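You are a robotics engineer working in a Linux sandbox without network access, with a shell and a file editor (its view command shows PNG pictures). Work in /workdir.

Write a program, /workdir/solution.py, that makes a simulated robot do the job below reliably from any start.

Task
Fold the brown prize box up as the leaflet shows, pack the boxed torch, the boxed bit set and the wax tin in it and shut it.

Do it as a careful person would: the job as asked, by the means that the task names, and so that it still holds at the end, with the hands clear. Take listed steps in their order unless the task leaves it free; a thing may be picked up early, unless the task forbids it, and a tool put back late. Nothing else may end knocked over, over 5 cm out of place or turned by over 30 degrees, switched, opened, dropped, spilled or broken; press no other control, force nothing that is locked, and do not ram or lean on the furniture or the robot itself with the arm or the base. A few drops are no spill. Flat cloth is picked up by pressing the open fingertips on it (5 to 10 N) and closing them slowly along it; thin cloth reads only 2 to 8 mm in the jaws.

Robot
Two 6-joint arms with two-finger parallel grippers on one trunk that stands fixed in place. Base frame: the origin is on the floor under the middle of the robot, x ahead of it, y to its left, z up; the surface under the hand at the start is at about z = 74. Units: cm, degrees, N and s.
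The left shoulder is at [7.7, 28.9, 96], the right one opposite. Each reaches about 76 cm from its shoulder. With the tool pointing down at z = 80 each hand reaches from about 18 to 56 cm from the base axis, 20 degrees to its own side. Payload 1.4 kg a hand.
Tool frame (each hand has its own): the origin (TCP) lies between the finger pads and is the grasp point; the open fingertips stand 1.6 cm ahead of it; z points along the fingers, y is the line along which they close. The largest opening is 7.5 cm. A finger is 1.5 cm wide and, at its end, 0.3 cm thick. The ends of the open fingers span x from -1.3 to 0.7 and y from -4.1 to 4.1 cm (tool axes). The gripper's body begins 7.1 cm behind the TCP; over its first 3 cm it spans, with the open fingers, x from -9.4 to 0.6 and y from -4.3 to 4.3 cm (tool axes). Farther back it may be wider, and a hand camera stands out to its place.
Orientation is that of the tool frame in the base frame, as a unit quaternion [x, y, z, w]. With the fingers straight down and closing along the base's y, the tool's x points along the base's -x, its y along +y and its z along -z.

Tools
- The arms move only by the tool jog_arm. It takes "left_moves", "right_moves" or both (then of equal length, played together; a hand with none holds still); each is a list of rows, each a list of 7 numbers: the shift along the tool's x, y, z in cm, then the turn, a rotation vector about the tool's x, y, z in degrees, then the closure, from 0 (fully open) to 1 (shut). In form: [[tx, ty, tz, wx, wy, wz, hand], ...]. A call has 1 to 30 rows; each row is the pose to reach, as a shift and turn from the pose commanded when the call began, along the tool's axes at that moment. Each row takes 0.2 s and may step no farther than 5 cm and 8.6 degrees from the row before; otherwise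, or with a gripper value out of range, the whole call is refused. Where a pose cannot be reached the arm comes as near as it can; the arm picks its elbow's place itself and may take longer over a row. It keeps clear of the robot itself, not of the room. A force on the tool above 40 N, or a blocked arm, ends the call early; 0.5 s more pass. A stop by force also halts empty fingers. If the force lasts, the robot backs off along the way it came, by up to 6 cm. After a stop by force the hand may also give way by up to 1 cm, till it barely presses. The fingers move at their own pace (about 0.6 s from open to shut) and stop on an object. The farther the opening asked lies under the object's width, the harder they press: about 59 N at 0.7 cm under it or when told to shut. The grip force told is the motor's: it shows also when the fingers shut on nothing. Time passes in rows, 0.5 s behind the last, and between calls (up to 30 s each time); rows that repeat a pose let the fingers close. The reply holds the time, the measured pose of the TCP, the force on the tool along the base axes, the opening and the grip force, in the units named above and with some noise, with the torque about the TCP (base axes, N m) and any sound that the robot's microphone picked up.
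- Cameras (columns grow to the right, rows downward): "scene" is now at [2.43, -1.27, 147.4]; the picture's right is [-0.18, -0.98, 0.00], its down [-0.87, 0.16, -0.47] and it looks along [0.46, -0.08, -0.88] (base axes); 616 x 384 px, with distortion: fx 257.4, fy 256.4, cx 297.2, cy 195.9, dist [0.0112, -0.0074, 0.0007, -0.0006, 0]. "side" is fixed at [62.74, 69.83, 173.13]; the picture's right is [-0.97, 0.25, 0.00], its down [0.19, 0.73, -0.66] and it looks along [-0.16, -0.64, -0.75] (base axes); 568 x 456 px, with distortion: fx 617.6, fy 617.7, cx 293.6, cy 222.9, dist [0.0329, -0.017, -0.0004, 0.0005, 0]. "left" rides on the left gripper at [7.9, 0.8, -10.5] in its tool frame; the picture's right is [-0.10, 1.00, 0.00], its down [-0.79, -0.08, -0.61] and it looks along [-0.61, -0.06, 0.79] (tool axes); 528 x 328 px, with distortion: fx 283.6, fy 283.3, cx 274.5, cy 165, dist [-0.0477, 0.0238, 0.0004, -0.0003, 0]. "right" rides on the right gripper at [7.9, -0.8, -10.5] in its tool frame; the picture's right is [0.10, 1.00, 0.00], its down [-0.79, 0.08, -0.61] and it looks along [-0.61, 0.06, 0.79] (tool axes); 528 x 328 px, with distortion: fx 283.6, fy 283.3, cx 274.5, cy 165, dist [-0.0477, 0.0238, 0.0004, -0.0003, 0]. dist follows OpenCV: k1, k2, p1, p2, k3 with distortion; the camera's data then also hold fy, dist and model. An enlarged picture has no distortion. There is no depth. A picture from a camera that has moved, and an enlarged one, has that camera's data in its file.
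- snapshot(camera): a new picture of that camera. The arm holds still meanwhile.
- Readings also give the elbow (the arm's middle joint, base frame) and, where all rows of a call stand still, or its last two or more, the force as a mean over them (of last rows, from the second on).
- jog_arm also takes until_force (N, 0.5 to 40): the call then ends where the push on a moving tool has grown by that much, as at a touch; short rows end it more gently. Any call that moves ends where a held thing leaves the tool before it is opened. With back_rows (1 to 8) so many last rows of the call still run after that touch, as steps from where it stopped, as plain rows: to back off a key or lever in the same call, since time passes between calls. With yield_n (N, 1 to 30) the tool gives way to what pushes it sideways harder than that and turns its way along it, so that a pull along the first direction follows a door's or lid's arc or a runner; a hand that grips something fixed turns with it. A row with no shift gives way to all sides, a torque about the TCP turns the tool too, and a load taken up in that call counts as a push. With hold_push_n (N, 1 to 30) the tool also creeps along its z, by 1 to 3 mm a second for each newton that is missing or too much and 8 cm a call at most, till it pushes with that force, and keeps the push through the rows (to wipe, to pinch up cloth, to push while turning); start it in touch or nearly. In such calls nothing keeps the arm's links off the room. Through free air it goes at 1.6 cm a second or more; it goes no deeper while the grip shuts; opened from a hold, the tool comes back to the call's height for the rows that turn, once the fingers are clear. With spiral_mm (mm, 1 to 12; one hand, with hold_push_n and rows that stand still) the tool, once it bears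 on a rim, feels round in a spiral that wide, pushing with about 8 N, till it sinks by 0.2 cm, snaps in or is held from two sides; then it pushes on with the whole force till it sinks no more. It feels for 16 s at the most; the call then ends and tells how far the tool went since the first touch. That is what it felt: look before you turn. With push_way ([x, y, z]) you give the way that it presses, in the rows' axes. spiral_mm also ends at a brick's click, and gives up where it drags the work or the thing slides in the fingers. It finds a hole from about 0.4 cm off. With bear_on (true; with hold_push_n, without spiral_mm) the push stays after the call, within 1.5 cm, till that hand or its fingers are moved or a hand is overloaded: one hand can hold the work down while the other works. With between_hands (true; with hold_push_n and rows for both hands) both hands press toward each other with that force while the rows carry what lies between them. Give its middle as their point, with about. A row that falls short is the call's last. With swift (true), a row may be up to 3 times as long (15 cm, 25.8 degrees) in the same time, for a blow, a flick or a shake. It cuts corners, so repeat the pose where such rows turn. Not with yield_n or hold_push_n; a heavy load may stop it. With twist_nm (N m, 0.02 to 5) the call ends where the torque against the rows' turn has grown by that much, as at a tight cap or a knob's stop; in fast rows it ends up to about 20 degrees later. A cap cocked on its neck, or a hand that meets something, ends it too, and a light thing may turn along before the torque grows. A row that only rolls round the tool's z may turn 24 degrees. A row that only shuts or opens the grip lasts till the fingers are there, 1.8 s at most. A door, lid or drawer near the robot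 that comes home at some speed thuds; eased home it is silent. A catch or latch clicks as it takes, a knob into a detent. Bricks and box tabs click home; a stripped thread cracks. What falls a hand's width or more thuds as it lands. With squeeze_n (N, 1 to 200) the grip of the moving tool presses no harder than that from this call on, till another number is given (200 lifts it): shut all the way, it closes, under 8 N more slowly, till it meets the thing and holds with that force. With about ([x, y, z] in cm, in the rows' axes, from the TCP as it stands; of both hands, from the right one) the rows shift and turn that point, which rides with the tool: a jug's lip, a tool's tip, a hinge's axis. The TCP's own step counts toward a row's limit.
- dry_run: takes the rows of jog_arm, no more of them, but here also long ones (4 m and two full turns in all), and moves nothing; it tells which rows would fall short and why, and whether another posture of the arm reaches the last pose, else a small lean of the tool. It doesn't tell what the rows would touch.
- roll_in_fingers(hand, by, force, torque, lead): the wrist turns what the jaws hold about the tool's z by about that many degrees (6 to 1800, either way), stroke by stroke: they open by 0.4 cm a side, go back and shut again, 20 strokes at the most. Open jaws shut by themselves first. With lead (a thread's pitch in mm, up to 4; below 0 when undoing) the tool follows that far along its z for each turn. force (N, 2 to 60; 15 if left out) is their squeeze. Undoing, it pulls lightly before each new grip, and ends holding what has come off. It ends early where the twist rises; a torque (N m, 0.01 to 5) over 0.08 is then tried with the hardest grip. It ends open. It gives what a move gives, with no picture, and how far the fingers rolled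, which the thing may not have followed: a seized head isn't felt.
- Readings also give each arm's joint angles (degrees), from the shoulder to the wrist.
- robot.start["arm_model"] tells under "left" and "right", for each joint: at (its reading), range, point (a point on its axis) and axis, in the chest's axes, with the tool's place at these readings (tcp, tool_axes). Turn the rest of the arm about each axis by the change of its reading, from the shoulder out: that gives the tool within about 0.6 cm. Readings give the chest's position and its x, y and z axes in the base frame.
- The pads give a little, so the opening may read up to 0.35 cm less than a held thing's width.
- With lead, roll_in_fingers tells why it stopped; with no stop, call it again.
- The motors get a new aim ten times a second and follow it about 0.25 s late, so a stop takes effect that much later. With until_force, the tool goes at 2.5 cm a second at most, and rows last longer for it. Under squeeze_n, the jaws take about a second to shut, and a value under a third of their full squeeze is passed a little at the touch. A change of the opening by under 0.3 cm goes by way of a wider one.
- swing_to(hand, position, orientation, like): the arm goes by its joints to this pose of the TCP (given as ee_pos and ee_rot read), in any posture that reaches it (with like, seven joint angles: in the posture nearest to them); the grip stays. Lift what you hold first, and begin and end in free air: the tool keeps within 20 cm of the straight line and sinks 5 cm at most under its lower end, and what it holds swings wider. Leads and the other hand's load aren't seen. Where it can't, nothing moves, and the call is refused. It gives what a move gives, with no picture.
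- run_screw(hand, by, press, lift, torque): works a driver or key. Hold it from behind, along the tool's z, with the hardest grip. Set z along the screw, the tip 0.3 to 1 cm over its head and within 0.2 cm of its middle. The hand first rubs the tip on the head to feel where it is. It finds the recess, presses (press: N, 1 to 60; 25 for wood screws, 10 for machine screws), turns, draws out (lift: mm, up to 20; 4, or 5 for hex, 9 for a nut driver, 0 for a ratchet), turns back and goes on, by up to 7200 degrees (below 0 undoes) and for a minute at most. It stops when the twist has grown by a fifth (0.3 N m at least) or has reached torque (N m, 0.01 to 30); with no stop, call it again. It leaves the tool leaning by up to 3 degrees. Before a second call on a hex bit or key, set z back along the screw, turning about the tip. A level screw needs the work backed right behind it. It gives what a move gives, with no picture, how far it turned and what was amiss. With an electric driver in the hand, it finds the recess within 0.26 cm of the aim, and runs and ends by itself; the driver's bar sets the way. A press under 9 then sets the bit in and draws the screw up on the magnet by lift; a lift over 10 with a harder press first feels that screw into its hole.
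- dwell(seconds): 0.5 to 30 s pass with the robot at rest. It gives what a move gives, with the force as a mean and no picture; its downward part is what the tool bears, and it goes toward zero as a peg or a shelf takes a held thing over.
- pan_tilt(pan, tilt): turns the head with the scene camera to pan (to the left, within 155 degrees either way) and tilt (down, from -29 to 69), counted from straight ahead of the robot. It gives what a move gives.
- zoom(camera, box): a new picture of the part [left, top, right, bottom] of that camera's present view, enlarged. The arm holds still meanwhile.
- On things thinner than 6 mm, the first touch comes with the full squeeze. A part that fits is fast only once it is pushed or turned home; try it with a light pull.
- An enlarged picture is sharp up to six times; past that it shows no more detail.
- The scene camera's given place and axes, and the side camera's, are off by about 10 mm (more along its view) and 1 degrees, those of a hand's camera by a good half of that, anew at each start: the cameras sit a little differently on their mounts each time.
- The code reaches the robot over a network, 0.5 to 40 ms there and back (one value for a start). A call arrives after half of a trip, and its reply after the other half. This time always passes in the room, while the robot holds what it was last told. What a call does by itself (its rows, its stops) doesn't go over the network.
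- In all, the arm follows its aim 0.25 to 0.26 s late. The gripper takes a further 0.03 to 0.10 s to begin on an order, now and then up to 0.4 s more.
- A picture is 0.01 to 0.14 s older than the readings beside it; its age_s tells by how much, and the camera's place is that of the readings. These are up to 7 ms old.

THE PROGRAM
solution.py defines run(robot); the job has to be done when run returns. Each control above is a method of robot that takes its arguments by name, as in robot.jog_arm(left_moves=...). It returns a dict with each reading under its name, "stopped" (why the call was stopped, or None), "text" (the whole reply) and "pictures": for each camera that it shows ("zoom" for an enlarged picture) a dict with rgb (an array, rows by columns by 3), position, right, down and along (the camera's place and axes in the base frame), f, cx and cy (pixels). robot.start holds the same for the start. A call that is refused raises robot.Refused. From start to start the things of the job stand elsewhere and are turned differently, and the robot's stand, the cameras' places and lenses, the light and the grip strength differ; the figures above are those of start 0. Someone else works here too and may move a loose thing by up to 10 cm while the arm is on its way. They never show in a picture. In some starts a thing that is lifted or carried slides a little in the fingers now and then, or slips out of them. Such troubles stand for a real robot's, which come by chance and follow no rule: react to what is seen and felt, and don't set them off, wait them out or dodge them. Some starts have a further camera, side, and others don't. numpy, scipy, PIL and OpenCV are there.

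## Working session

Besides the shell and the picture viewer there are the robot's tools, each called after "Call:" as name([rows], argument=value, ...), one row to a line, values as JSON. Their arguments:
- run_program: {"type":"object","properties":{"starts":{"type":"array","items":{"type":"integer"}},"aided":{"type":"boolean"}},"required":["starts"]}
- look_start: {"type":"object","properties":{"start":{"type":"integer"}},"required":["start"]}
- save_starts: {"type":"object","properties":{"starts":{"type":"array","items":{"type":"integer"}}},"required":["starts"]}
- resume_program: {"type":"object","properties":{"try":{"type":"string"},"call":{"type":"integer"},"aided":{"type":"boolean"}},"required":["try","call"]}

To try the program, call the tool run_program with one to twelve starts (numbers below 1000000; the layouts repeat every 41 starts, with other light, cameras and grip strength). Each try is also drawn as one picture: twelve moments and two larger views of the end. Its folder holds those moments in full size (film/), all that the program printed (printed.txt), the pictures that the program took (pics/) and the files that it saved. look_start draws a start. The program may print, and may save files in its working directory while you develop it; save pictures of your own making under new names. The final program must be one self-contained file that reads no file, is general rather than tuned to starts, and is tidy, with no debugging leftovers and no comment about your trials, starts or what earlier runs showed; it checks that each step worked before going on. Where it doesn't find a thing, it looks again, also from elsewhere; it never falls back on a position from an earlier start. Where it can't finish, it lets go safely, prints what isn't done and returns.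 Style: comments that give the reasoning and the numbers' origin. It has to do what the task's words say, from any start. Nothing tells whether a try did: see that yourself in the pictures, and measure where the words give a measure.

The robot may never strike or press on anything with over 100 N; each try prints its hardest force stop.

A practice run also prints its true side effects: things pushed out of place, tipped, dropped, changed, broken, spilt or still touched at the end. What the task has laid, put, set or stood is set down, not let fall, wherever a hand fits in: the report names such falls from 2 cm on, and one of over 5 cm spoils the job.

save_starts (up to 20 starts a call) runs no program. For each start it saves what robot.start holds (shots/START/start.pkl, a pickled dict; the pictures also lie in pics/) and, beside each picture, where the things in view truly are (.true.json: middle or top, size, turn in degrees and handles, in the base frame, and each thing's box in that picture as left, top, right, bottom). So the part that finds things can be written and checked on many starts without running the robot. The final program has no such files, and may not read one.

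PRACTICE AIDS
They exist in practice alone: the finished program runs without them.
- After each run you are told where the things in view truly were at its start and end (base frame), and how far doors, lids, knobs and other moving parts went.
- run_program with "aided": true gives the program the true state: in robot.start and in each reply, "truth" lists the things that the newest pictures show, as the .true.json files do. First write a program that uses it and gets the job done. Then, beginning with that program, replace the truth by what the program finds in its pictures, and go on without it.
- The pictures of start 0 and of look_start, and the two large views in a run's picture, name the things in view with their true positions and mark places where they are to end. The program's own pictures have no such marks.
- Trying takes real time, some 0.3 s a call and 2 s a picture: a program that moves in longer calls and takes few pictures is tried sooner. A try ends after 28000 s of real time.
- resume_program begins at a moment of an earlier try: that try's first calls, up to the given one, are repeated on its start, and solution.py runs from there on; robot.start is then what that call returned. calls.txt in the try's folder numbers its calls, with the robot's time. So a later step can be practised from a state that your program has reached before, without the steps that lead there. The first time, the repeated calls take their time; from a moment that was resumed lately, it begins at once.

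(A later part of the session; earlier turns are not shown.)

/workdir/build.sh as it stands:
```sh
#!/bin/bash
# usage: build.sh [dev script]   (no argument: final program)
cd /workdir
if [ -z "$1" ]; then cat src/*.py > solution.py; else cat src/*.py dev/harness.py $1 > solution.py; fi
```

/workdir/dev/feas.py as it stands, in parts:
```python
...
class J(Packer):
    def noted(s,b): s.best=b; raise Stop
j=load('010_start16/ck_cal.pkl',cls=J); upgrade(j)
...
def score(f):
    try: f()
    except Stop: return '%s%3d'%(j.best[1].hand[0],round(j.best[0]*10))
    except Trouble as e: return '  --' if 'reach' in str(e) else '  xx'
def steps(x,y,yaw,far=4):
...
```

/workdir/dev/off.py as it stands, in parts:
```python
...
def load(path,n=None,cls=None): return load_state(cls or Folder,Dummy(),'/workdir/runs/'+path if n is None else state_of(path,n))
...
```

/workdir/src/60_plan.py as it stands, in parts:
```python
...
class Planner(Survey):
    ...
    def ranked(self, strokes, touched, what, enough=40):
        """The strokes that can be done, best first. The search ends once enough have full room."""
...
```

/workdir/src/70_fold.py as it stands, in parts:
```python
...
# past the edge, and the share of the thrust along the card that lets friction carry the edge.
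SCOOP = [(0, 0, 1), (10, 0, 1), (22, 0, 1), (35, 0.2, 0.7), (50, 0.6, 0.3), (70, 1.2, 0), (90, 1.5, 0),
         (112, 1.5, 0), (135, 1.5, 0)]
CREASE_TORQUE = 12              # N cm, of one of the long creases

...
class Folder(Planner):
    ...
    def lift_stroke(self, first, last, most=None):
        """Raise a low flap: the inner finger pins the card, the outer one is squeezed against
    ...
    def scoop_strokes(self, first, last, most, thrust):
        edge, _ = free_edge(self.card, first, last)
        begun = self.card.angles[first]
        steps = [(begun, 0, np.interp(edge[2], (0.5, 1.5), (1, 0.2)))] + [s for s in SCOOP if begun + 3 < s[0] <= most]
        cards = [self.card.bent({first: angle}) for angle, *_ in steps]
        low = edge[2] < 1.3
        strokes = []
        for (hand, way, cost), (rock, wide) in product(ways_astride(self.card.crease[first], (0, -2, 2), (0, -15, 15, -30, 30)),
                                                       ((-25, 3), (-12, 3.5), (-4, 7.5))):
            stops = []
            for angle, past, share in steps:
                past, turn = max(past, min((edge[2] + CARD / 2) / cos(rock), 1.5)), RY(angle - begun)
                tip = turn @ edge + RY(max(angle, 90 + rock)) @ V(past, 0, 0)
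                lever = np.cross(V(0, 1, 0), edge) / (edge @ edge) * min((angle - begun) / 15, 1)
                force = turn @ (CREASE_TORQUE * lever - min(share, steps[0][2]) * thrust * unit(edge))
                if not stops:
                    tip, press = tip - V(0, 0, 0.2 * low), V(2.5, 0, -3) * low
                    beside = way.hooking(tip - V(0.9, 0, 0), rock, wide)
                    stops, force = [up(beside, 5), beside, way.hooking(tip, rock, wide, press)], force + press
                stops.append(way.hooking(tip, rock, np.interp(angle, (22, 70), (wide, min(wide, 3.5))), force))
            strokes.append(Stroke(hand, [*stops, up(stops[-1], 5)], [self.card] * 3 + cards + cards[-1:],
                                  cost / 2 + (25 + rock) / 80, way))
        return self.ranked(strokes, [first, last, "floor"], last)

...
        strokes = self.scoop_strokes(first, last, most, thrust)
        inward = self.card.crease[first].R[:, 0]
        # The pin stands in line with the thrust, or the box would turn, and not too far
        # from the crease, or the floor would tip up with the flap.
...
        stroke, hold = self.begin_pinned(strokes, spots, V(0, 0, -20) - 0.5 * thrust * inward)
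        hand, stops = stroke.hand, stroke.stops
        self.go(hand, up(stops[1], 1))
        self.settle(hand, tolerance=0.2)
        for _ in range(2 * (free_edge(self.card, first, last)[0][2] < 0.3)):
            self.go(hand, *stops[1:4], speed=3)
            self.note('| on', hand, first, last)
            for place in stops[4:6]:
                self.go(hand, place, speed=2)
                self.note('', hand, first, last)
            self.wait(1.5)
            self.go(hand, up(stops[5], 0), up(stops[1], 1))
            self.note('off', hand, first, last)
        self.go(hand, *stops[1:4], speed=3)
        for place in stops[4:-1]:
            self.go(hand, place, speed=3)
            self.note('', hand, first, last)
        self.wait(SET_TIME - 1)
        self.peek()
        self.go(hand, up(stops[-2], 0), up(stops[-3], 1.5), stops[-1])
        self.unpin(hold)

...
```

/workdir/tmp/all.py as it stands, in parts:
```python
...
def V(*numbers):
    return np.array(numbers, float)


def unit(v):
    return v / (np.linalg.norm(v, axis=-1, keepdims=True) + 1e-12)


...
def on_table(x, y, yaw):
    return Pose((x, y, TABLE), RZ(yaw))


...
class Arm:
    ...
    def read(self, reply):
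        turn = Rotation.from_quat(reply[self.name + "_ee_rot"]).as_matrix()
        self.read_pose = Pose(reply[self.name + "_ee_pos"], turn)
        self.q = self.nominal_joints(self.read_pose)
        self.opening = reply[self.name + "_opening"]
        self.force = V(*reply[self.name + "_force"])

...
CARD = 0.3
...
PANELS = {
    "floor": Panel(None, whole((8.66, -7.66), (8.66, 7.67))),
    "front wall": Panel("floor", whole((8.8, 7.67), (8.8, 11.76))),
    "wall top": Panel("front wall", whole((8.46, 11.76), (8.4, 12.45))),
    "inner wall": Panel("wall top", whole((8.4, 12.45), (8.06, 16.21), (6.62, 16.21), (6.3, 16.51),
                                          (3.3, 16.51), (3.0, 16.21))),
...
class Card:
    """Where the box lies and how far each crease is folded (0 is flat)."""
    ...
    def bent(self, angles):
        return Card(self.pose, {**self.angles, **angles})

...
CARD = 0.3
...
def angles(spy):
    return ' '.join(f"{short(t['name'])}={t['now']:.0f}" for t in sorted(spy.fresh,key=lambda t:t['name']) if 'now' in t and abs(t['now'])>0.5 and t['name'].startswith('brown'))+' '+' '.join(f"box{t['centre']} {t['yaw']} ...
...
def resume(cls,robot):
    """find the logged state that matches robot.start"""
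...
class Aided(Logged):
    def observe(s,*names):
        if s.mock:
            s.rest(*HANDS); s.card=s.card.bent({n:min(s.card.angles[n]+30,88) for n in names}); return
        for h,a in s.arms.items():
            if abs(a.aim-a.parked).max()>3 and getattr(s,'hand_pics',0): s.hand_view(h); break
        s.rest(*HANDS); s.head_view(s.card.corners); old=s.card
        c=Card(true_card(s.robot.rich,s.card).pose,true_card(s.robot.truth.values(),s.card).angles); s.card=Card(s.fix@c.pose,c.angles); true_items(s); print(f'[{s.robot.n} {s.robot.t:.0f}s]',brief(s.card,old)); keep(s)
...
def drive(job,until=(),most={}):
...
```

```bash
cd /workdir; cat > dev/x.py <<'E'
class Dev(Aided,Job): pass
def script(robot):
    job=resume(Dev,robot); job.tries=Counter()
    job.lift_stroke('far side','far side'); job.observe()
    job.scoop_stroke('far side','far side',90,9); job.observe()
    if job.card.angles['far side']>40: drive(job,until=('lift the inner wall','lift the far side'))
E
sed -i 's/np.interp(edge\[2\], (0.5, 1.5), (1, 0.2))/np.interp(edge[2], (1.2, 2.5), (1, 0.3))/' src/70_fold.py
./build.sh dev/x.py; python dev/mock0.py 16 34 120 2>&1| tail -1 | cut -c1-100
```

```text
mock ok 65.39999999999999 43
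```

Call:
resume_program(try="runs/034_start16", call=120, aided=true)

```text
start 16: the program ran to its end; ended at 307 s after 36 calls; force stops 0; side effects: none; picture: runs/044_start16/film.png
truly, at the start (base frame, cm): brown prize box middle [40.1, -11.9, 74.1], turned -177.0 degrees; boxed torch middle [54.6, 19.0, 75.3], turned -179.0 degrees; brown prize box inside top [40.1, -12.1, 74.3], turned -177.0 degrees; boxed bit set middle [30.2, 15.0, 75.0], turned -155.0 degrees; wax tin middle [40.4, 21.6, 75.0], turned 174.0 degrees; brown prize box right side middle [29.4, -12.4, 74.1], turned to 0.0 degrees (shut 90.0, open 0.0); brown prize box right front ear middle [29.0, -2.5, 74.1], turned to -0.0 degrees (shut 90.0, open 0.0); brown prize box right back ear middle [29.8, -22.0, 74.1], turned to 0.0 degrees (shut 90.0, open 0.0); brown prize box front wall middle [39.7, -2.2, 74.1], turned to -0.0 degrees (shut 90.0, open 0.0); steel ball middle [37.3, 32.0, 75.9], turned -90.0 degrees; brown prize box wall top middle [39.5, 0.2, 74.1], turned to 0.0 degrees (shut 90.0, open 0.0); brown prize box inner wall middle [39.4, 2.5, 74.1], turned to 0.0 degrees (shut 90.0, open 0.0); steel ball middle [37.3, 36.0, 75.9], turned -90.0 degrees; brown prize box back wall middle [40.5, -21.6, 74.1], turned to -0.0 degrees (shut 90.0, open 0.0); teal cell middle [41.5, 33.8, 75.7], turned -90.0 degrees; thumb nut middle [30.2, 39.5, 74.6], turned -90.0 degrees
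truly, at the end (base frame, cm): brown prize box middle [39.4, -12.0, 74.1], turned 178.0 degrees; boxed torch middle [54.6, 19.0, 75.3], turned -179.0 degrees; brown prize box inside top [39.4, -12.2, 74.3], turned 178.0 degrees; boxed bit set middle [30.2, 15.0, 75.0], turned -155.0 degrees; wax tin middle [40.4, 21.6, 75.0], turned 174.0 degrees; thumb nut middle [30.2, 39.5, 74.6], turned -90.0 degrees; thumb nut middle [30.2, 45.5, 74.6], turned -90.0 degrees; steel ball middle [37.3, 36.0, 75.9], turned -90.0 degrees; steel ball middle [37.3, 40.0, 75.9], turned -90.0 degrees; steel ball middle [37.3, 32.0, 75.9], turned -90.0 degrees; steel ball middle [37.3, 44.0, 75.9], turned -90.0 degrees; brown prize box right lid wing middle [29.1, -30.9, 74.2], turned to 0.2 degrees (shut 90.0, open 0.0); teal cell middle [41.5, 33.8, 75.7], turned -90.0 degrees; teal cell middle [41.5, 42.2, 75.7], turned -90.0 degrees; brown prize box lid flap middle [38.5, -39.7, 74.2], turned to 0.1 degrees (shut 90.0, open 0.0); brown prize box right back ear middle [30.0, -21.4, 76.1], turned to -0.1 degrees (shut 90.0, open 0.0)
truly, parts that move: brown prize box right side turns from 90 (shut) to 0 (open) degrees: 0 at the start, 0 to 76.5 on the way, 76.4 at the end; brown prize box right front ear turns from 90 (shut) to 0 (open) degrees: -0 at the start, -0.2 to -0 on the way, -0.2 at the end; brown prize box right back ear turns from 90 (shut) to 0 (open) degrees: 0 at the start, -0.1 to 0 on the way, -0.1 at the end; brown prize box front wall turns from 90 (shut) to 0 (open) degrees: -0 at the start, -0 to 0.3 on the way, 0.2 at the end; brown prize box wall top turns from 90 (shut) to 0 (open) degrees: 0 at the start, 0 to 0 on the way, -0 at the end; brown prize box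 inner wall turns from 90 (shut) to 0 (open) degrees: 0 at the start, 0 to 0 on the way, -0 at the end; brown prize box back wall turns from 90 (shut) to 0 (open) degrees: -0 at the start, -0 to 0.1 on the way, 0 at the end; brown prize box right lid wing turns from 90 (shut) to 0 (open) degrees: 0.2 at the start, 0.2 to 0.2 on the way, 0.2 at the end
resumed 034_start16 120
<1.00 r[9 0]z[1 0]> | sq:0/6.8 -1:3/6.8 4:11/6.8 9:20/6.7 w:20/6.7 | sq:5/6.8 4:17/6.7 11:28/6.6 w:28/6.5 [138 272s] (38.3,-12.2,0.0) fs=10
<0.34 r[10 -2]z[ 1 -3] l[0 4]z[-2  2]> :15e0.1,-0.5 :24e-0.0,-0.7 :32e-0.6,-0.9 :43e-1.3,-0.4 :56e-1.9,0.1 [150]  r[ 9.  -2.1  3. ]e[ 1.9 -0.1  0.1]o3.5F[-5  1 -1] (39.4,-12.0,-1.7) fs=56
[156 306s] (38.4,-12.2,-0.3) fs=29
end call 156 t 306.5 cpu 2
```

```bash
cd /workdir; python - <<'E'
p='src/70_fold.py'; s=open(p).read()
s=s.replace("CREASE_TORQUE = 12 ","CREASE_TORQUE = 21 ")
s=s.replace("""                lever = np.cross(V(0, 1, 0), edge) / (edge @ edge) * min((angle - begun) / 15, 1)
                force = turn @ (CREASE_TORQUE * lever - min(share, steps[0][2]) * thrust * unit(edge))""","""                touch = tip if angle > 90 + rock else turn @ edge
                lever = np.cross(V(0, 1, 0), touch) / (touch @ touch) * min((angle - begun) / 15, 1)
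                force = CREASE_TORQUE * lever - min(share, steps[0][2]) * thrust * unit(touch)""")
s=s.replace("""(50, 0.6, 0.3), (70, 1.2, 0), (90, 1.5, 0),
         (112, 1.5, 0), (135, 1.5, 0)]""","""(50, 0.5, 0.4), (70, 1.0, 0.1), (90, 1.2, 0),
         (112, 1.2, 0), (135, 1.2, 0), (155, 1.2, 0), (175, 1.2, 0)]""")
s=s.replace("""        spots = V(*product((0, 2.5), (-4.5, 0, 4.5), [CARD])) @ PANELS[first].flat.R.T
""","""        spots = V(*product((0, 2.5), (-4.5, 0, 4.5), [CARD])) @ PANELS[first].flat.R.T
        if PANELS[first].parent == "lid":
            spots = V(*product((-3, 0, 3), [-17.5 if first == "lid flap" else -13.5], [CARD]))
""")
s=s.replace('''return self.ranked(strokes, [first, last, "floor"], last)''','''return self.ranked(strokes, [first, last, PANELS[first].parent], last)''')
open(p,'w').write(s)
E
cat > tmp/t.py <<'E'
import sys;sys.path.insert(0,'/workdir/dev')
import feas
from feas import *
print('              ns90 ns135 fs90 fs135 nW90 nW175 fW90 fW175 fl90 fl175')
for x,y,yaw in [(33,-5,0),(36,-5,0),(39,-5,0),(33,-9,0),(36,-9,0),(36,-9,-20),(36,-9,20),(39,-9,0),(42,-9,0),(33,-13,0),(36,-13,0),(39,-13,0),(36,-17,0)]:
    j.card=Card(on_table(x,y,yaw)); j.backdrop=on_table(x+19,y,0); j.items=[]; out=[]
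    for n,m in(('near side',135),('far side',135),('near wing',175),('far wing',175),('lid flap',175)):
        out+=[score(lambda:j.scoop_stroke(n,n,k,9)) for k in(90,m)]; j.card=j.card.bent({n:85})
    print('%3d %3d %3d '%(x,y,yaw),'  '.join(out),flush=True)
E
sed -i 's/    def noted(s,b): s.best=b; raise Stop/    def noted(s,b): s.best=b; raise Stop\n    def dry_run(s,rows): return []/' dev/feas.py
time python tmp/t.py; python - <<'E'
import json,glob
for n in range(20):
    T={}
    for f in glob.glob(f'/workdir/shots/{n}/pics/*.true.json'):
        for t in json.load(open(f))['things']: T[t['name']]=t
    g=lambda k:'(%2.0f,%3.0f)'%tuple(T[k]['centre'][:2]) if k in T else '   --   '
    b=T['brown prize box']; print(n,g('brown prize box'),'%3.0f'%((b['yaw'])%360-180),g('boxed torch'),g('boxed bit set'),g('wax tin'),g('box leaflet'))
E
```

```text
              ns90 ns135 fs90 fs135 nW90 nW175 fW90 fW175 fl90 fl175
 33  -5   0  l  0    xx    xx    xx  r  4  r  2  r  7  r  6  r  9  r  9
 36  -5   0  l  4  l  0    xx    xx  r  7  r  7  r  7  r  7  r  9  r  9
 39  -5   0  l  7  l  7    xx    xx  r  9  r  7  r  7  r  6  r  9  r  9
 33  -9   0  r  3  r -3  r -2    xx  r  7  r  7  r  7  r  7  r  9  r  9
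 36  -9   0  l  5  l  2    xx    xx  r  8  r  7  r  7  r  7  r  9  r  9
 36  -9 -20  l  7  l  7    xx    xx  r  0  r  2  r  8  r  8  r  9  r  9
 36  -9  20  r  7  r  5    xx    xx  r  9  r  9  r -1    xx  r  8  r  7
 39  -9   0  l  7  l  6  r  5  r  1  r  8  r  8  r  7  r  7  r  9  r  9
 42  -9   0  l  7  l  4  r  5  r  1  r  8  r  8  r  7  r  7  r  9  r  9
 33 -13   0  l  3  r -2  r -2  r -2  r  8  r  7  r  7  r  7  r  9  r  9
 36 -13   0  l  5  l  1  r  6  r  2  r  8  r  8  r  7  r  7  r  9  r  9
 39 -13   0  l  7  l  5  r  6  r  1  r  8  r  5  r  7  r  7  r  9  r  9
 36 -17   0  r  6  r  4  r  6  r  3  r  5  r  5  r  6  r  6  r  3  r  3
0 (49,-16)  -7 (52, 11) (43, 14) (29,  3)    --   
1 (51, -4) -11 (44, 28) (41, 17) (53, 16)    --   
2 (37, -7)   3 (53, 19) (34, 15) (23, 13)    --   
3 (44,-10) -16 (60, 13) (49, 13) (38, 16)    --   
4 (39, -6)   2 (57, 26) (50, 18) (36, 25)    --   
5 (44,-18)  -3 (58, 15) (43, 15) (45,  5)    --   
6 (42, -8) -10 (61, 22) (44, 15) (33, 22)    --   
7 (44, -8)   3 (53, 11) (39, 14) (58, 20)    --   
8 (40, -3)  12 (54, 19) (41, 28) (56, 27)    --   
9 (32,-35) -49 (65,-20) (54,-22) (42,-10)    --   
10 (44,-12)  17 (42, 11) (53, 22) (54, 10)    --   
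11 (46,-13)   0 (35, 24) (52, 20) (37,  9)    --   
12 (41,-19)  20 (49, 20) (48,  9) (38,  5)    --   
13 (47,-10)  -9 (55, 20) (43, 22) (42, 14)    --   
14 (37, -7)  -3 (50, 17) (49, 26) (28, 23)    --   
15 (36, -9)   4 (51, 28) (40, 26) (32, 18)    --   
16 (40,-12)   3 (55, 19) (30, 15) (40, 22)    --   
17 (42, -6)   2 (66, 15) (42, 14) (52, 18)    --   
18 (42,-15)   0 (44, 18) (51,  8) (59, 17)    --   
19 (36,-18) -21 (54, 17) (42,  9) (33,  6)    --   
real	3m9.209s
user	3m5.812s
sys	0m0.204s
```

```bash
cd /workdir; wc -l src/* dev/*.py; cat src/90_job.py; cat dev/x.py
```

```text
   132 src/10_geom.py
   159 src/20_arm.py
   104 src/25_card.py
   160 src/30_vision.py
   181 src/40_rig.py
    87 src/50_survey.py
   219 src/60_plan.py
   333 src/70_fold.py
    83 src/80_pack.py
    56 src/90_job.py
    47 dev/e1.py
    27 dev/e2.py
    48 dev/e3.py
    36 dev/feas.py
   145 dev/harness.py
    42 dev/kin.py
    31 dev/mock0.py
    59 dev/mot0.py
    24 dev/off.py
    73 dev/vis.py
     6 dev/x.py
  2052 total


# ------------------------------------------------------------------ the job

class Job(Packer):
    def let_go(self):
        """From wherever a stroke broke off: stop pressing, free the fingers and lift them clear."""
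        for hand, arm in self.arms.items():
            tip = arm.tip
            if tip.p[2] < TABLE + 20:
                opening = arm.opening if arm.opening < 0.1 else min(arm.opening + 1.5, FULL_OPENING)
                arm.asked_opening = arm.opening
                with suppress(Trouble):
                    self.play({hand: self.line(hand, [stop(tip, opening), up(stop(tip, opening), 6)])}, squeeze_n=200)
        for hand in HANDS:
            self.realign(hand)

    def flap_step(self, name, most):
        if self.card.angles[name] < 42:
            return "lift the " + name, lambda _: self.lift_stroke(name, name, most)
        return "bend the " + name, lambda tries: self.bend_stroke(name, min(most + 8 * tries, 178))

    def next_step(self):
        """The first thing on the leaflet that is still to do: its name and how to do it."""
        angles = self.card.angles

        def short(name, enough):
            return angles[name] < enough - 4 * self.tries["bend the " + name]

        if angles["wall top"] + angles["inner wall"] < 160:
            for name in ("near side", "far side"):
                if short(name, 70):
                    return self.flap_step(name, 142)
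            for name in ("near front ear", "far front ear"):
                if short(name, 64):
                    return "bend the " + name, lambda tries: self.ear_stroke(name, 135 + 10 * tries)
            if free_edge(self.card, "front wall", "inner wall")[0][2] < 1.3:
                return "lift the inner wall", lambda _: self.scoop_stroke("front wall", "inner wall", 50, 7)
            return "roll the front wall", lambda _: self.front_stroke()
        for name in ("near back ear", "far back ear"):
            if short(name, 64):
                return "bend the " + name, lambda tries: self.ear_stroke(name, 135 + 10 * tries)
        if angles["back wall"] < 12:
            for name, most in (("near wing", 165), ("far wing", 165), ("lid flap", 172)):
                if short(name, 88):
                    return self.flap_step(name, most)
            return "lift the lid", lambda _: self.lid_lift()
        if angles["back wall"] < 38:
            return "raise the back wall", lambda _: self.back_stroke()
        for item in self.items:
            if not self.is_packed(item):
                return "pack the " + item.name, lambda _: self.pack_stroke(item)
        if angles["back wall"] + angles["lid"] < 174:
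            spots = np.array([self.card.pose.inv() @ (item.pose @ V(0, 0, item.size[2] / 2)) for item in self.items])
            return "shut the lid", lambda _: self.shut_stroke(spots)
        return None
class Dev(Aided,Job): pass
def script(robot):
    job=resume(Dev,robot); job.tries=Counter()
    job.lift_stroke('far side','far side'); job.observe()
    job.scoop_stroke('far side','far side',90,9); job.observe()
    if job.card.angles['far side']>40: drive(job,until=('lift the inner wall','lift the far side'))
```

```bash
cd /workdir; cat src/70_fold.py
```

```text
# ------------------------------------------------------------------ folding
# A crease springs back to 0.59 of the angle that it was held at, so flaps that must stand by
# themselves are folded well past upright.

SET_TIME = 5                    # a fold goes on setting for about this many seconds

# The lifts of a pinch: the share of the press that first keeps the outer finger on the table,
# then steps of rock and squeeze. As the hand leans, its press helps to shut the jaws, so the
# motor must do less, or the standing finger would slip (friction is about 0.8).
LIFTS = [(0.35, [(-1, 14), (4, 14), (9, 13)]), (0.1, [(4, 13.5), (11, 13)]),
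         (0.05, [(4, 12), (9, 11), (13, 9), (17, 7)])] + 3 * [(0.05, [(4, 9), (10, 7.5), (16, 5.5), (22, 4.5)])]

# Scooping a flap up with one finger. Each step gives the flap's angle, how far the fingertip is
# past the edge, and the share of the thrust along the card that lets friction carry the edge.
SCOOP = [(0, 0, 1), (10, 0, 1), (22, 0, 1), (35, 0.2, 0.7), (50, 0.5, 0.4), (70, 1.0, 0.1), (90, 1.2, 0),
         (112, 1.2, 0), (135, 1.2, 0), (155, 1.2, 0), (175, 1.2, 0)]
CREASE_TORQUE = 21              # N cm, of one of the long creases

# Rolling a chain of panels over with a fingertip. Each step gives the angle of the first crease,
# that of the further ones together, the hand's rock, its opening, and the force (inward, upward)
# that a crease's 14 N cm asks for there. At first the finger also pushes along the card, so
# that friction carries the edge up. The jaws open to keep the front wall upright from outside
# while the inner wall goes down.
FRONT_ROLL = [(0, 0, -40, 0, 3.3, 1), (15, 0, -40, 0, 3, 0.5), (30, 0, -40, 0, 2.3, 0.2), (50, 0, -36, 0, 2, 0.7),
              (70, 0, -30, 0, 2, 0.3), (92, 0, -25, 0, 3, -0.5), (92, 48, -22, 2, 4.3, -2.6),
              (92, 70, -18, 4, 3, -4.5), (91, 90, -12, 4, 1.5, -5.6), (90, 120, -6, 2.8, 1, -5.5),
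              (90, 150, 0, 2, 0.5, -3.2), (90, 175, 0, 1.1, 0, -1)]
BACK_ROLL = [(0, 0, -40, 0, 2.5, 0.5), (30, 0, -40, 0, 2, 0), (45, 0, -40, 0, 1.5, 0), (60, 6, -36, 0, 1, 0),
             (75, 10, -30, 0, 1, 0), (90, 14, -25, 0, 1, 0), (92, 24, -22, 0, 1.2, -0.5)]
LID_ROLL = [(92, 40, -18, 0, 1, -1), (92, 55, -14, 0, 1, -1), (91, 70, -10, 0, 1, -1), (90, 80, -10, 0, 1, -1),
            (90, 90, -10, 0, 1, -2)]


class Astride:
    """A hand whose jaws close across a crease. Its inner finger is the one toward the parent
    panel, and `rock` leans the hand that way, which raises the outer finger."""

    def __init__(self, crease, along, facing, tilt):
        self.frame, self.axes = crease @ Pose((0, along, 0)), tool(facing, tilt, 90)
        self.inside = 0         # how far from the crease the inner finger stands

    def pose(self, inner, rock, width):
        return lifted(self.frame @ Pose(inner, RY(rock)) @ Pose((-width / 2, 0, 0), self.axes))

    def hooking(self, outer, rock, width, force=(0, 0, 0)):
        """The stop with the outer fingertip at this place."""
        return stop(self.pose(outer + RY(rock) @ V(width, 0, 0), rock, width), width, self.frame.R @ force)

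    def standing(self, rock, width, load=1.0, asked=None, share=0.0):
        """The stop with the inner finger on the parent panel; `share` of the load is on the outer one."""
        pose = self.pose((self.inside, 0, CARD / 2 - SINK), rock, width)
        return stop(pose, width if asked is None else asked, self.frame.R @ V(0.17, 0, -1) * load * pinch_force(rock),
                    self.frame @ V(self.inside - share * width, 0, 0))

    def sweep(self, first, last):
        """Stops that take the outer fingertip round the crease, so that it need not slide on the flap."""
        radius, stops = min(2.0, self.inside * sin(33)), []
        for angle in np.linspace(first, last, int((last - first) / 25) + 2):
            x, _, z = V(self.inside, 0, CARD / 2) - RY(angle) @ V(-radius, 0, -CARD / 2)
            stops.append(self.standing(atan2(-z, x), np.hypot(x, z)))
        return stops


def pinch_force(rock):
    """What keeps the standing finger from slipping; a leaning hand has less need and less strength."""
    return np.interp(rock, (12, 30), (22, 17))


def ways_astride(crease, places, tilts):
    for hand, along, facing, tilt in product(HANDS, places, (-90, 90), tilts):
        yield hand, Astride(crease, along, facing, tilt), abs(tilt) / 50 + abs(along - places[0]) / 60


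def free_edge(card, first, last):
    """The outer corner of the last panel's free edge, seen from the first panel's crease,
    and that panel's slope."""
    frame = card.crease[first].inv() @ card.frame[last]
    return frame @ V(-PANELS[last].length, 0, -CARD / 2), (atan2(frame.R[0, 2], frame.R[0, 0]) + 45) % 360 - 45


def touching(card, name, spot, R, force=0.0, gap=0.0):
    """The stop at which shut fingers with these axes, their tips at `spot` of a panel, just
    meet its outer face or its edge."""
    frame, panel = card.frame[name], PANELS[name]
    tip = Pose(frame @ spot, R)
    local = (frame.inv() @ tip) @ finger_edges(0)
    over = ((local[:, :2] > panel.low[:2]) & (local[:, :2] < panel.high[:2])).all(1)
    return stop(tip.shifted(-frame.R[:, 2] * (local[over, 2].max() + CARD / 2 + gap)), 0, force * frame.R[:, 2])


class Folder(Planner):
    def stand_astride(self, first, last, inside, rock):
        """Choose a hand for a pinch and bring it over the crease."""
        strokes = []
        for hand, way, cost in ways_astride(self.card.crease[first], (0, -2, 2), (0, -10, 10, -20, 20)):
            way.inside = inside
            stops = [up(way.standing(-3, 7.5), 6), way.standing(-3, 7.5), way.standing(rock, 5.5), way.standing(rock, 3),
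                     up(way.standing(10, 7.5), 6)]
            strokes.append(Stroke(hand, stops, [self.card] * 5, cost, way))
        stroke = self.best_alone(self.ranked(strokes, [first, last, PANELS[first].parent, "floor"], last))
        self.travel({stroke.hand: stroke.stops[0]})
        return stroke.hand, stroke.detail

    def step_off(self, hand, way, rock):
        self.arms[hand].asked_opening = self.arms[hand].opening
        self.go(hand, way.standing(rock, 7.5, 0.4), way.standing(10, 7.5, 0), up(way.standing(10, 7.5), 6),
                speed=6, squeeze_n=200)

    def lift_stroke(self, first, last, most=None):
        """Raise a low flap: the inner finger pins the card, the outer one is squeezed against
        the flap's cut edge, and rocking the hand carries that up by friction. Each lift leaves
        the edge higher, so the next takes it deeper in the jaws. Once the flap is steep enough
        to slide up the finger, it is folded on to `most`."""
        edge, angle = free_edge(self.card, first, last)
        hand, way = self.stand_astride(first, last, min(7.05 + edge[0], 4), 31)
        arm, at = self.arms[hand], way.standing
        width, narrow = way.inside - edge[0], way.inside + 0.2
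        self.go(hand, up(at(-3.3, 7.5), 1.0))
        self.settle(hand, tolerance=0.2)
        seat, speed = [at(-3.3, 7.5, 0), at(-3.3, 7.5, 0.12, share=0.5), at(-3.3, width, 0.12, share=0.5)], 2.5
        for share, steps in LIFTS[np.searchsorted((4, 10, 20), angle):None if most else 2]:
            self.go(hand, *seat, at(-3.3, width, share=share), speed=speed, squeeze_n=200)
            arm.asked_opening = narrow
            self.go(hand, *[at(-3.3, width - 0.3, 1, narrow, share)] * 2, squeeze_n=steps[0][1])
            self.note('| sq', hand, first, last)
            for rock, squeeze in steps:
                self.go(hand, at(rock, max(arm.opening - abs(rock) / 60, narrow), 1, narrow), speed=1.5 if rock < 5 else 0.7,
                        squeeze_n=squeeze)
                self.note(rock, hand, first, last)
                if arm.opening < narrow + 0.8:
                    break
            else:
                self.wait(SET_TIME / 2)
                self.note('w', hand, first, last)
            if most and steps is not LIFTS[0][1] and arm.opening < narrow + 1.2:
                arm.asked_opening = arm.opening
                way.inside -= 0.3           # the squeeze has drawn the standing finger toward the crease
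                self.go(hand, *way.sweep(100, most), speed=2, squeeze_n=16)
                self.wait(SET_TIME)
                self.note('held', hand, first, last)
                break
            arm.asked_opening = arm.opening
            seat, speed = [at(rock / 2, 7.5), at(-3.3, 7.5)], 6
        self.step_off(hand, way, 16)

    def bend_stroke(self, name, most):
        """Fold a flap that already stands half way up on to `most`."""
        edge, angle = free_edge(self.card, name, name)
        hand, way = self.stand_astride(name, name, min(6.8 + edge[0], 4.2), 29)
        self.go(hand, up(way.standing(3, 7.5), 1.0), way.standing(3, 7.5, 0), way.standing(3, 7.5, 0),
                way.standing(6, 7.5), speed=8)
        self.go(hand, *way.sweep(min(angle, 60), most), speed=2.5)
        self.wait(SET_TIME)
        self.note('held', hand, name)
        self.step_off(hand, way, 12)

    def scoop_strokes(self, first, last, most, thrust):
        edge, _ = free_edge(self.card, first, last)
        begun = self.card.angles[first]
        steps = [(begun, 0, np.interp(edge[2], (1.2, 2.5), (1, 0.3)))] + [s for s in SCOOP if begun + 3 < s[0] <= most]
        cards = [self.card.bent({first: angle}) for angle, *_ in steps]
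        low = edge[2] < 1.3
        strokes = []
        for (hand, way, cost), (rock, wide) in product(ways_astride(self.card.crease[first], (0, -2, 2), (0, -15, 15, -30, 30)),
                                                       ((-25, 3), (-12, 3.5), (-4, 7.5))):
            stops = []
            for angle, past, share in steps:
                past, turn = max(past, min((edge[2] + CARD / 2) / cos(rock), 1.5)), RY(angle - begun)
                tip = turn @ edge + RY(max(angle, 90 + rock)) @ V(past, 0, 0)
                touch = tip if angle > 90 + rock else turn @ edge
                lever = np.cross(V(0, 1, 0), touch) / (touch @ touch) * min((angle - begun) / 15, 1)
                force = CREASE_TORQUE * lever - min(share, steps[0][2]) * thrust * unit(touch)
                if not stops:
                    tip, press = tip - V(0, 0, 0.2 * low), V(2.5, 0, -3) * low
                    beside = way.hooking(tip - V(0.9, 0, 0), rock, wide)
                    stops, force = [up(beside, 5), beside, way.hooking(tip, rock, wide, press)], force + press
                stops.append(way.hooking(tip, rock, np.interp(angle, (22, 70), (wide, min(wide, 3.5))), force))
            strokes.append(Stroke(hand, [*stops, up(stops[-1], 5)], [self.card] * 3 + cards + cards[-1:],
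                                  cost / 2 + (25 + rock) / 80, way))
        return self.ranked(strokes, [first, last, PANELS[first].parent], last)

    def scoop_stroke(self, first, last, most, thrust=6):
        strokes = self.scoop_strokes(first, last, most, thrust)
        inward = self.card.crease[first].R[:, 0]
        # The pin stands in line with the thrust, or the box would turn, and not too far
        # from the crease, or the floor would tip up with the flap.
        spots = V(*product((0, 2.5), (-4.5, 0, 4.5), [CARD])) @ PANELS[first].flat.R.T
        if PANELS[first].parent == "lid":
            spots = V(*product((-3, 0, 3), [-17.5 if first == "lid flap" else -13.5], [CARD]))
        stroke, hold = self.begin_pinned(strokes, spots, V(0, 0, -20) - 0.5 * thrust * inward)
        hand, stops = stroke.hand, stroke.stops
        self.go(hand, up(stops[1], 1))
        self.settle(hand, tolerance=0.2)
        for _ in range(2 * (free_edge(self.card, first, last)[0][2] < 0.3)):
            self.go(hand, *stops[1:4], speed=3)
            self.note('| on', hand, first, last)
            for place in stops[4:6]:
                self.go(hand, place, speed=2)
                self.note('', hand, first, last)
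            self.wait(1.5)
            self.go(hand, up(stops[5], 0), up(stops[1], 1))
            self.note('off', hand, first, last)
        self.go(hand, *stops[1:4], speed=3)
        for place in stops[4:-1]:
            self.go(hand, place, speed=3)
            self.note('', hand, first, last)
        self.wait(SET_TIME - 1)
        self.peek()
        self.go(hand, up(stops[-2], 0), up(stops[-3], 1.5), stops[-1])
        self.unpin(hold)

    def ear_strokes(self, name, most):
        cards = [self.card.bent({name: angle}) for angle in np.linspace(self.card.angles[name], most, 9)]
        spot = V(-3.2, -0.3 * np.sign(self.card.frame[name].R[2, 1]), 0)
        strokes = []
        for hand in HANDS:
            for R, cost in self.attitudes(hand, cards[0].frame[name] @ spot):
                beside = touching(cards[0], name, spot, R, gap=0.9)
                sweep = [touching(card, name, spot, R, force=1) for card in cards[1:]]
                stops = [up(beside, 5), beside, *sweep, up(sweep[-1], 5)]
                # The farther the tips must stand off, the more the finger bears on the ear's top edge.
                standoff = max(np.linalg.norm(place[0].p - card.frame[name] @ spot) for place, card in zip(stops[1:], cards))
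                if min(place[0].p[2] for place in stops) > TABLE + 0.9:
                    strokes.append(Stroke(hand, stops, [cards[0], *cards, cards[-1]], cost + standoff / 10))
        return self.ranked(strokes, [name], name)

    def ear_stroke(self, name, most):
        stroke, hold = self.begin_pinned(self.ear_strokes(name, most))
        self.go(stroke.hand, *stroke.stops[1:-1], speed=7)
        self.wait(SET_TIME - 1)
        self.note('held', stroke.hand, name)
        self.peek()
        self.go(stroke.hand, stroke.stops[-1])
        self.unpin(hold)

    def roll_strokes(self, chain, steps, overlaps, shared=None):
        """Ways to take a chain of panels through these steps. The fingertip reaches `overlaps` cm
        past the free edge, which rests on the finger's back until the card is steeper than that."""
        first, *further = chain
        begun, bent = self.card.angles[first], sum(self.card.angles[name] for name in further)
        skipped = sum(step[0] < begun + 5 for step in steps[1:])
        steps, overlaps = steps[:1] + steps[1 + skipped:], overlaps[:1] + overlaps[1 + skipped:]
        cards, tips = [], []
        for (angle, bend, rock, *_), overlap in zip(steps, overlaps):
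            cards.append(self.card.bent({first: max(angle, begun), **dict.fromkeys(further, max(bend, bent) / len(further))}))
            edge, slope = free_edge(cards[-1], first, chain[-1])
            slope = max(slope, 101 + rock)          # the finger tapers by 11 degrees
            tips.append(edge + RY(slope) @ V(overlap, 0, 0) - V(0.2 * max(sin(slope), 0), 0, 0))
        strokes = []
        for hand, way, cost in ways_astride(self.card.crease[first], (0, -3, 3), range(-40, 41, 10)):
            stops = [stop(way.pose(tip, rock, width), width, way.frame.R @ V(inward, 0, upward))
                     for tip, (_, _, rock, width, inward, upward) in zip(tips, steps)]
            beside = stop(way.pose(tips[0] - V(1.2 + overlaps[0] / 2, 0, 0), steps[0][2], 0), 0)
            strokes.append(Stroke(hand, [up(beside, 5), beside, *stops, up(stops[-1], 5)],
                                  [self.card] * 2 + cards + cards[-1:], cost / 2, way, shared and shared - skipped + 2))
        return self.ranked(strokes, [*chain, "lid flap"], first)

    def front_stroke(self):
        chain = "front wall", "wall top", "inner wall"
        edge, _ = free_edge(self.card, chain[0], chain[-1])
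        overlap = np.clip((edge[2] - 0.45) / sin(61), 0.8, 1.6)      # the tip must stay off the table
        stroke, hold = self.begin_pinned(self.roll_strokes(chain, FRONT_ROLL, [overlap] * len(FRONT_ROLL)))
        hand, last = stroke.hand, stroke.stops[-2][0]
        self.go(hand, stroke.stops[1])
        self.settle(hand)
        for k in range(2, len(stroke.stops) - 1, 2):
            self.go(hand, *stroke.stops[k:k + 2], speed=3)
            self.peek()
        self.go(hand, stop(last, 0), stop(last, 0))
        self.peek()
        self.go(hand, stop(last, 2.5), stop(last, 2.5), up(stop(last, 2.5), 5))
        self.unpin(hold)

    def lid_lift(self):
        """Lift the lid by a wing, so that it springs back to lie clear of the table."""
        angles = np.linspace((self.card.angles["back wall"], self.card.angles["lid"]), (44, 8), 5)
        cards = [self.card.bent({"back wall": wall, "lid": lid}) for wall, lid in angles]
        turns, strokes = angles.sum(1) - angles[0].sum(), []
        for hand, side, facing, tilt, place in product(HANDS, SIDES, (-90, 90), (-30, -20, -10, 0), (-22, -19)):
            wing = side + " wing"
            spot = PANELS[wing].flat.inv() @ V(9.5 * SIDES[side], place, CARD / 2)
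            stops = [stop(Pose(card.frame[wing] @ spot, card.pose.R @ tool(facing, tilt + 0.85 * turn, 90)), 3.5)
                     for card, turn in zip(cards, turns)]
            strokes.append(Stroke(hand, [stop(stops[0][0] @ Pose((0, 0, -6)), 3.5), *stops], [cards[0], *cards]))
        stroke, hold = self.begin_pinned(self.ranked(strokes, ["lid", "near wing", "far wing"], "lid"))
        hand, poses = stroke.hand, [place[0] for place in stroke.stops[1:]]
        self.go(hand, stroke.stops[1], stroke.stops[1], *[stop(poses[0], 0)] * 3, *poses[1:], speed=7, squeeze_n=20)
        self.wait(SET_TIME - 1)
        self.peek()
        self.go(hand, poses[3], poses[2], stop(poses[2], 3.5), poses[2], poses[2] @ Pose((0, 0, -6)), squeeze_n=200)
        self.card = cards[2]
        self.unpin(hold)

    def back_stroke(self):
        stroke, hold = self.begin_pinned(self.roll_strokes(("back wall", "lid"), BACK_ROLL, [2.5] * len(BACK_ROLL)))
        self.go(stroke.hand, *stroke.stops[1:-1], speed=8)
        self.wait(SET_TIME - 1)
        self.peek()
        self.go(stroke.hand, *stroke.stops[-3:-7:-1])          # ease the lid back to where it stands by itself
        self.card = stroke.cards[-5]
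        self.go(stroke.hand, self.arms[stroke.hand].target.shifted(self.card.pose.R @ V(0, -5, 0)))
        self.unpin(hold)

    def shut_stroke(self, spots):
        # The fingertip creeps toward the lid's front as it goes down, which draws the back wall upright.
        overlaps = [3.0] * len(BACK_ROLL) + [*np.linspace(3.0, 1.5, len(LID_ROLL))]
        strokes = self.roll_strokes(("back wall", "lid"), BACK_ROLL + LID_ROLL, overlaps, len(BACK_ROLL))
        stroke, hold = self.begin_pinned(strokes, spots)
        hand, last = stroke.hand, stroke.stops[-2][0]
        self.go(hand, *stroke.stops[1:stroke.shared], speed=8)
        self.card = stroke.cards[stroke.shared - 1]
        self.unpin(hold)
        self.rest(hold.hand)
        for place in stroke.stops[stroke.shared:-1]:
            self.go(hand, place, speed=5)
            self.peek()
        self.go(hand, stop(last, 0, V(0, 0, -12)))
        self.wait(SET_TIME)
        self.peek()
        self.go(hand, last, stroke.stops[-1])

    def drag(self, goal):
        """Slide the box to a new pose under a fingertip of each hand."""
        cards = [Card(self.card.pose.toward(goal, share), self.card.angles) for share in (0, 0.1, 0.5, 1)]
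        _, left, right = self.best_pair(self.holds("left", cards, FLOOR_SPOTS[1::2], V(0, 0, -7)),
                                        self.holds("right", cards, V((0, -19, CARD), (4, -15, CARD)), V(0, 0, -7)))
        self.travel({hold.hand: hold.stops[0] for hold in (left, right)})
        self.pin(left, right)
        self.run({hold.hand: self.line(hold.hand, hold.stops[2:-1], 6) for hold in (left, right)})
        self.card = cards[-1]
        self.unpin(left, right)
```

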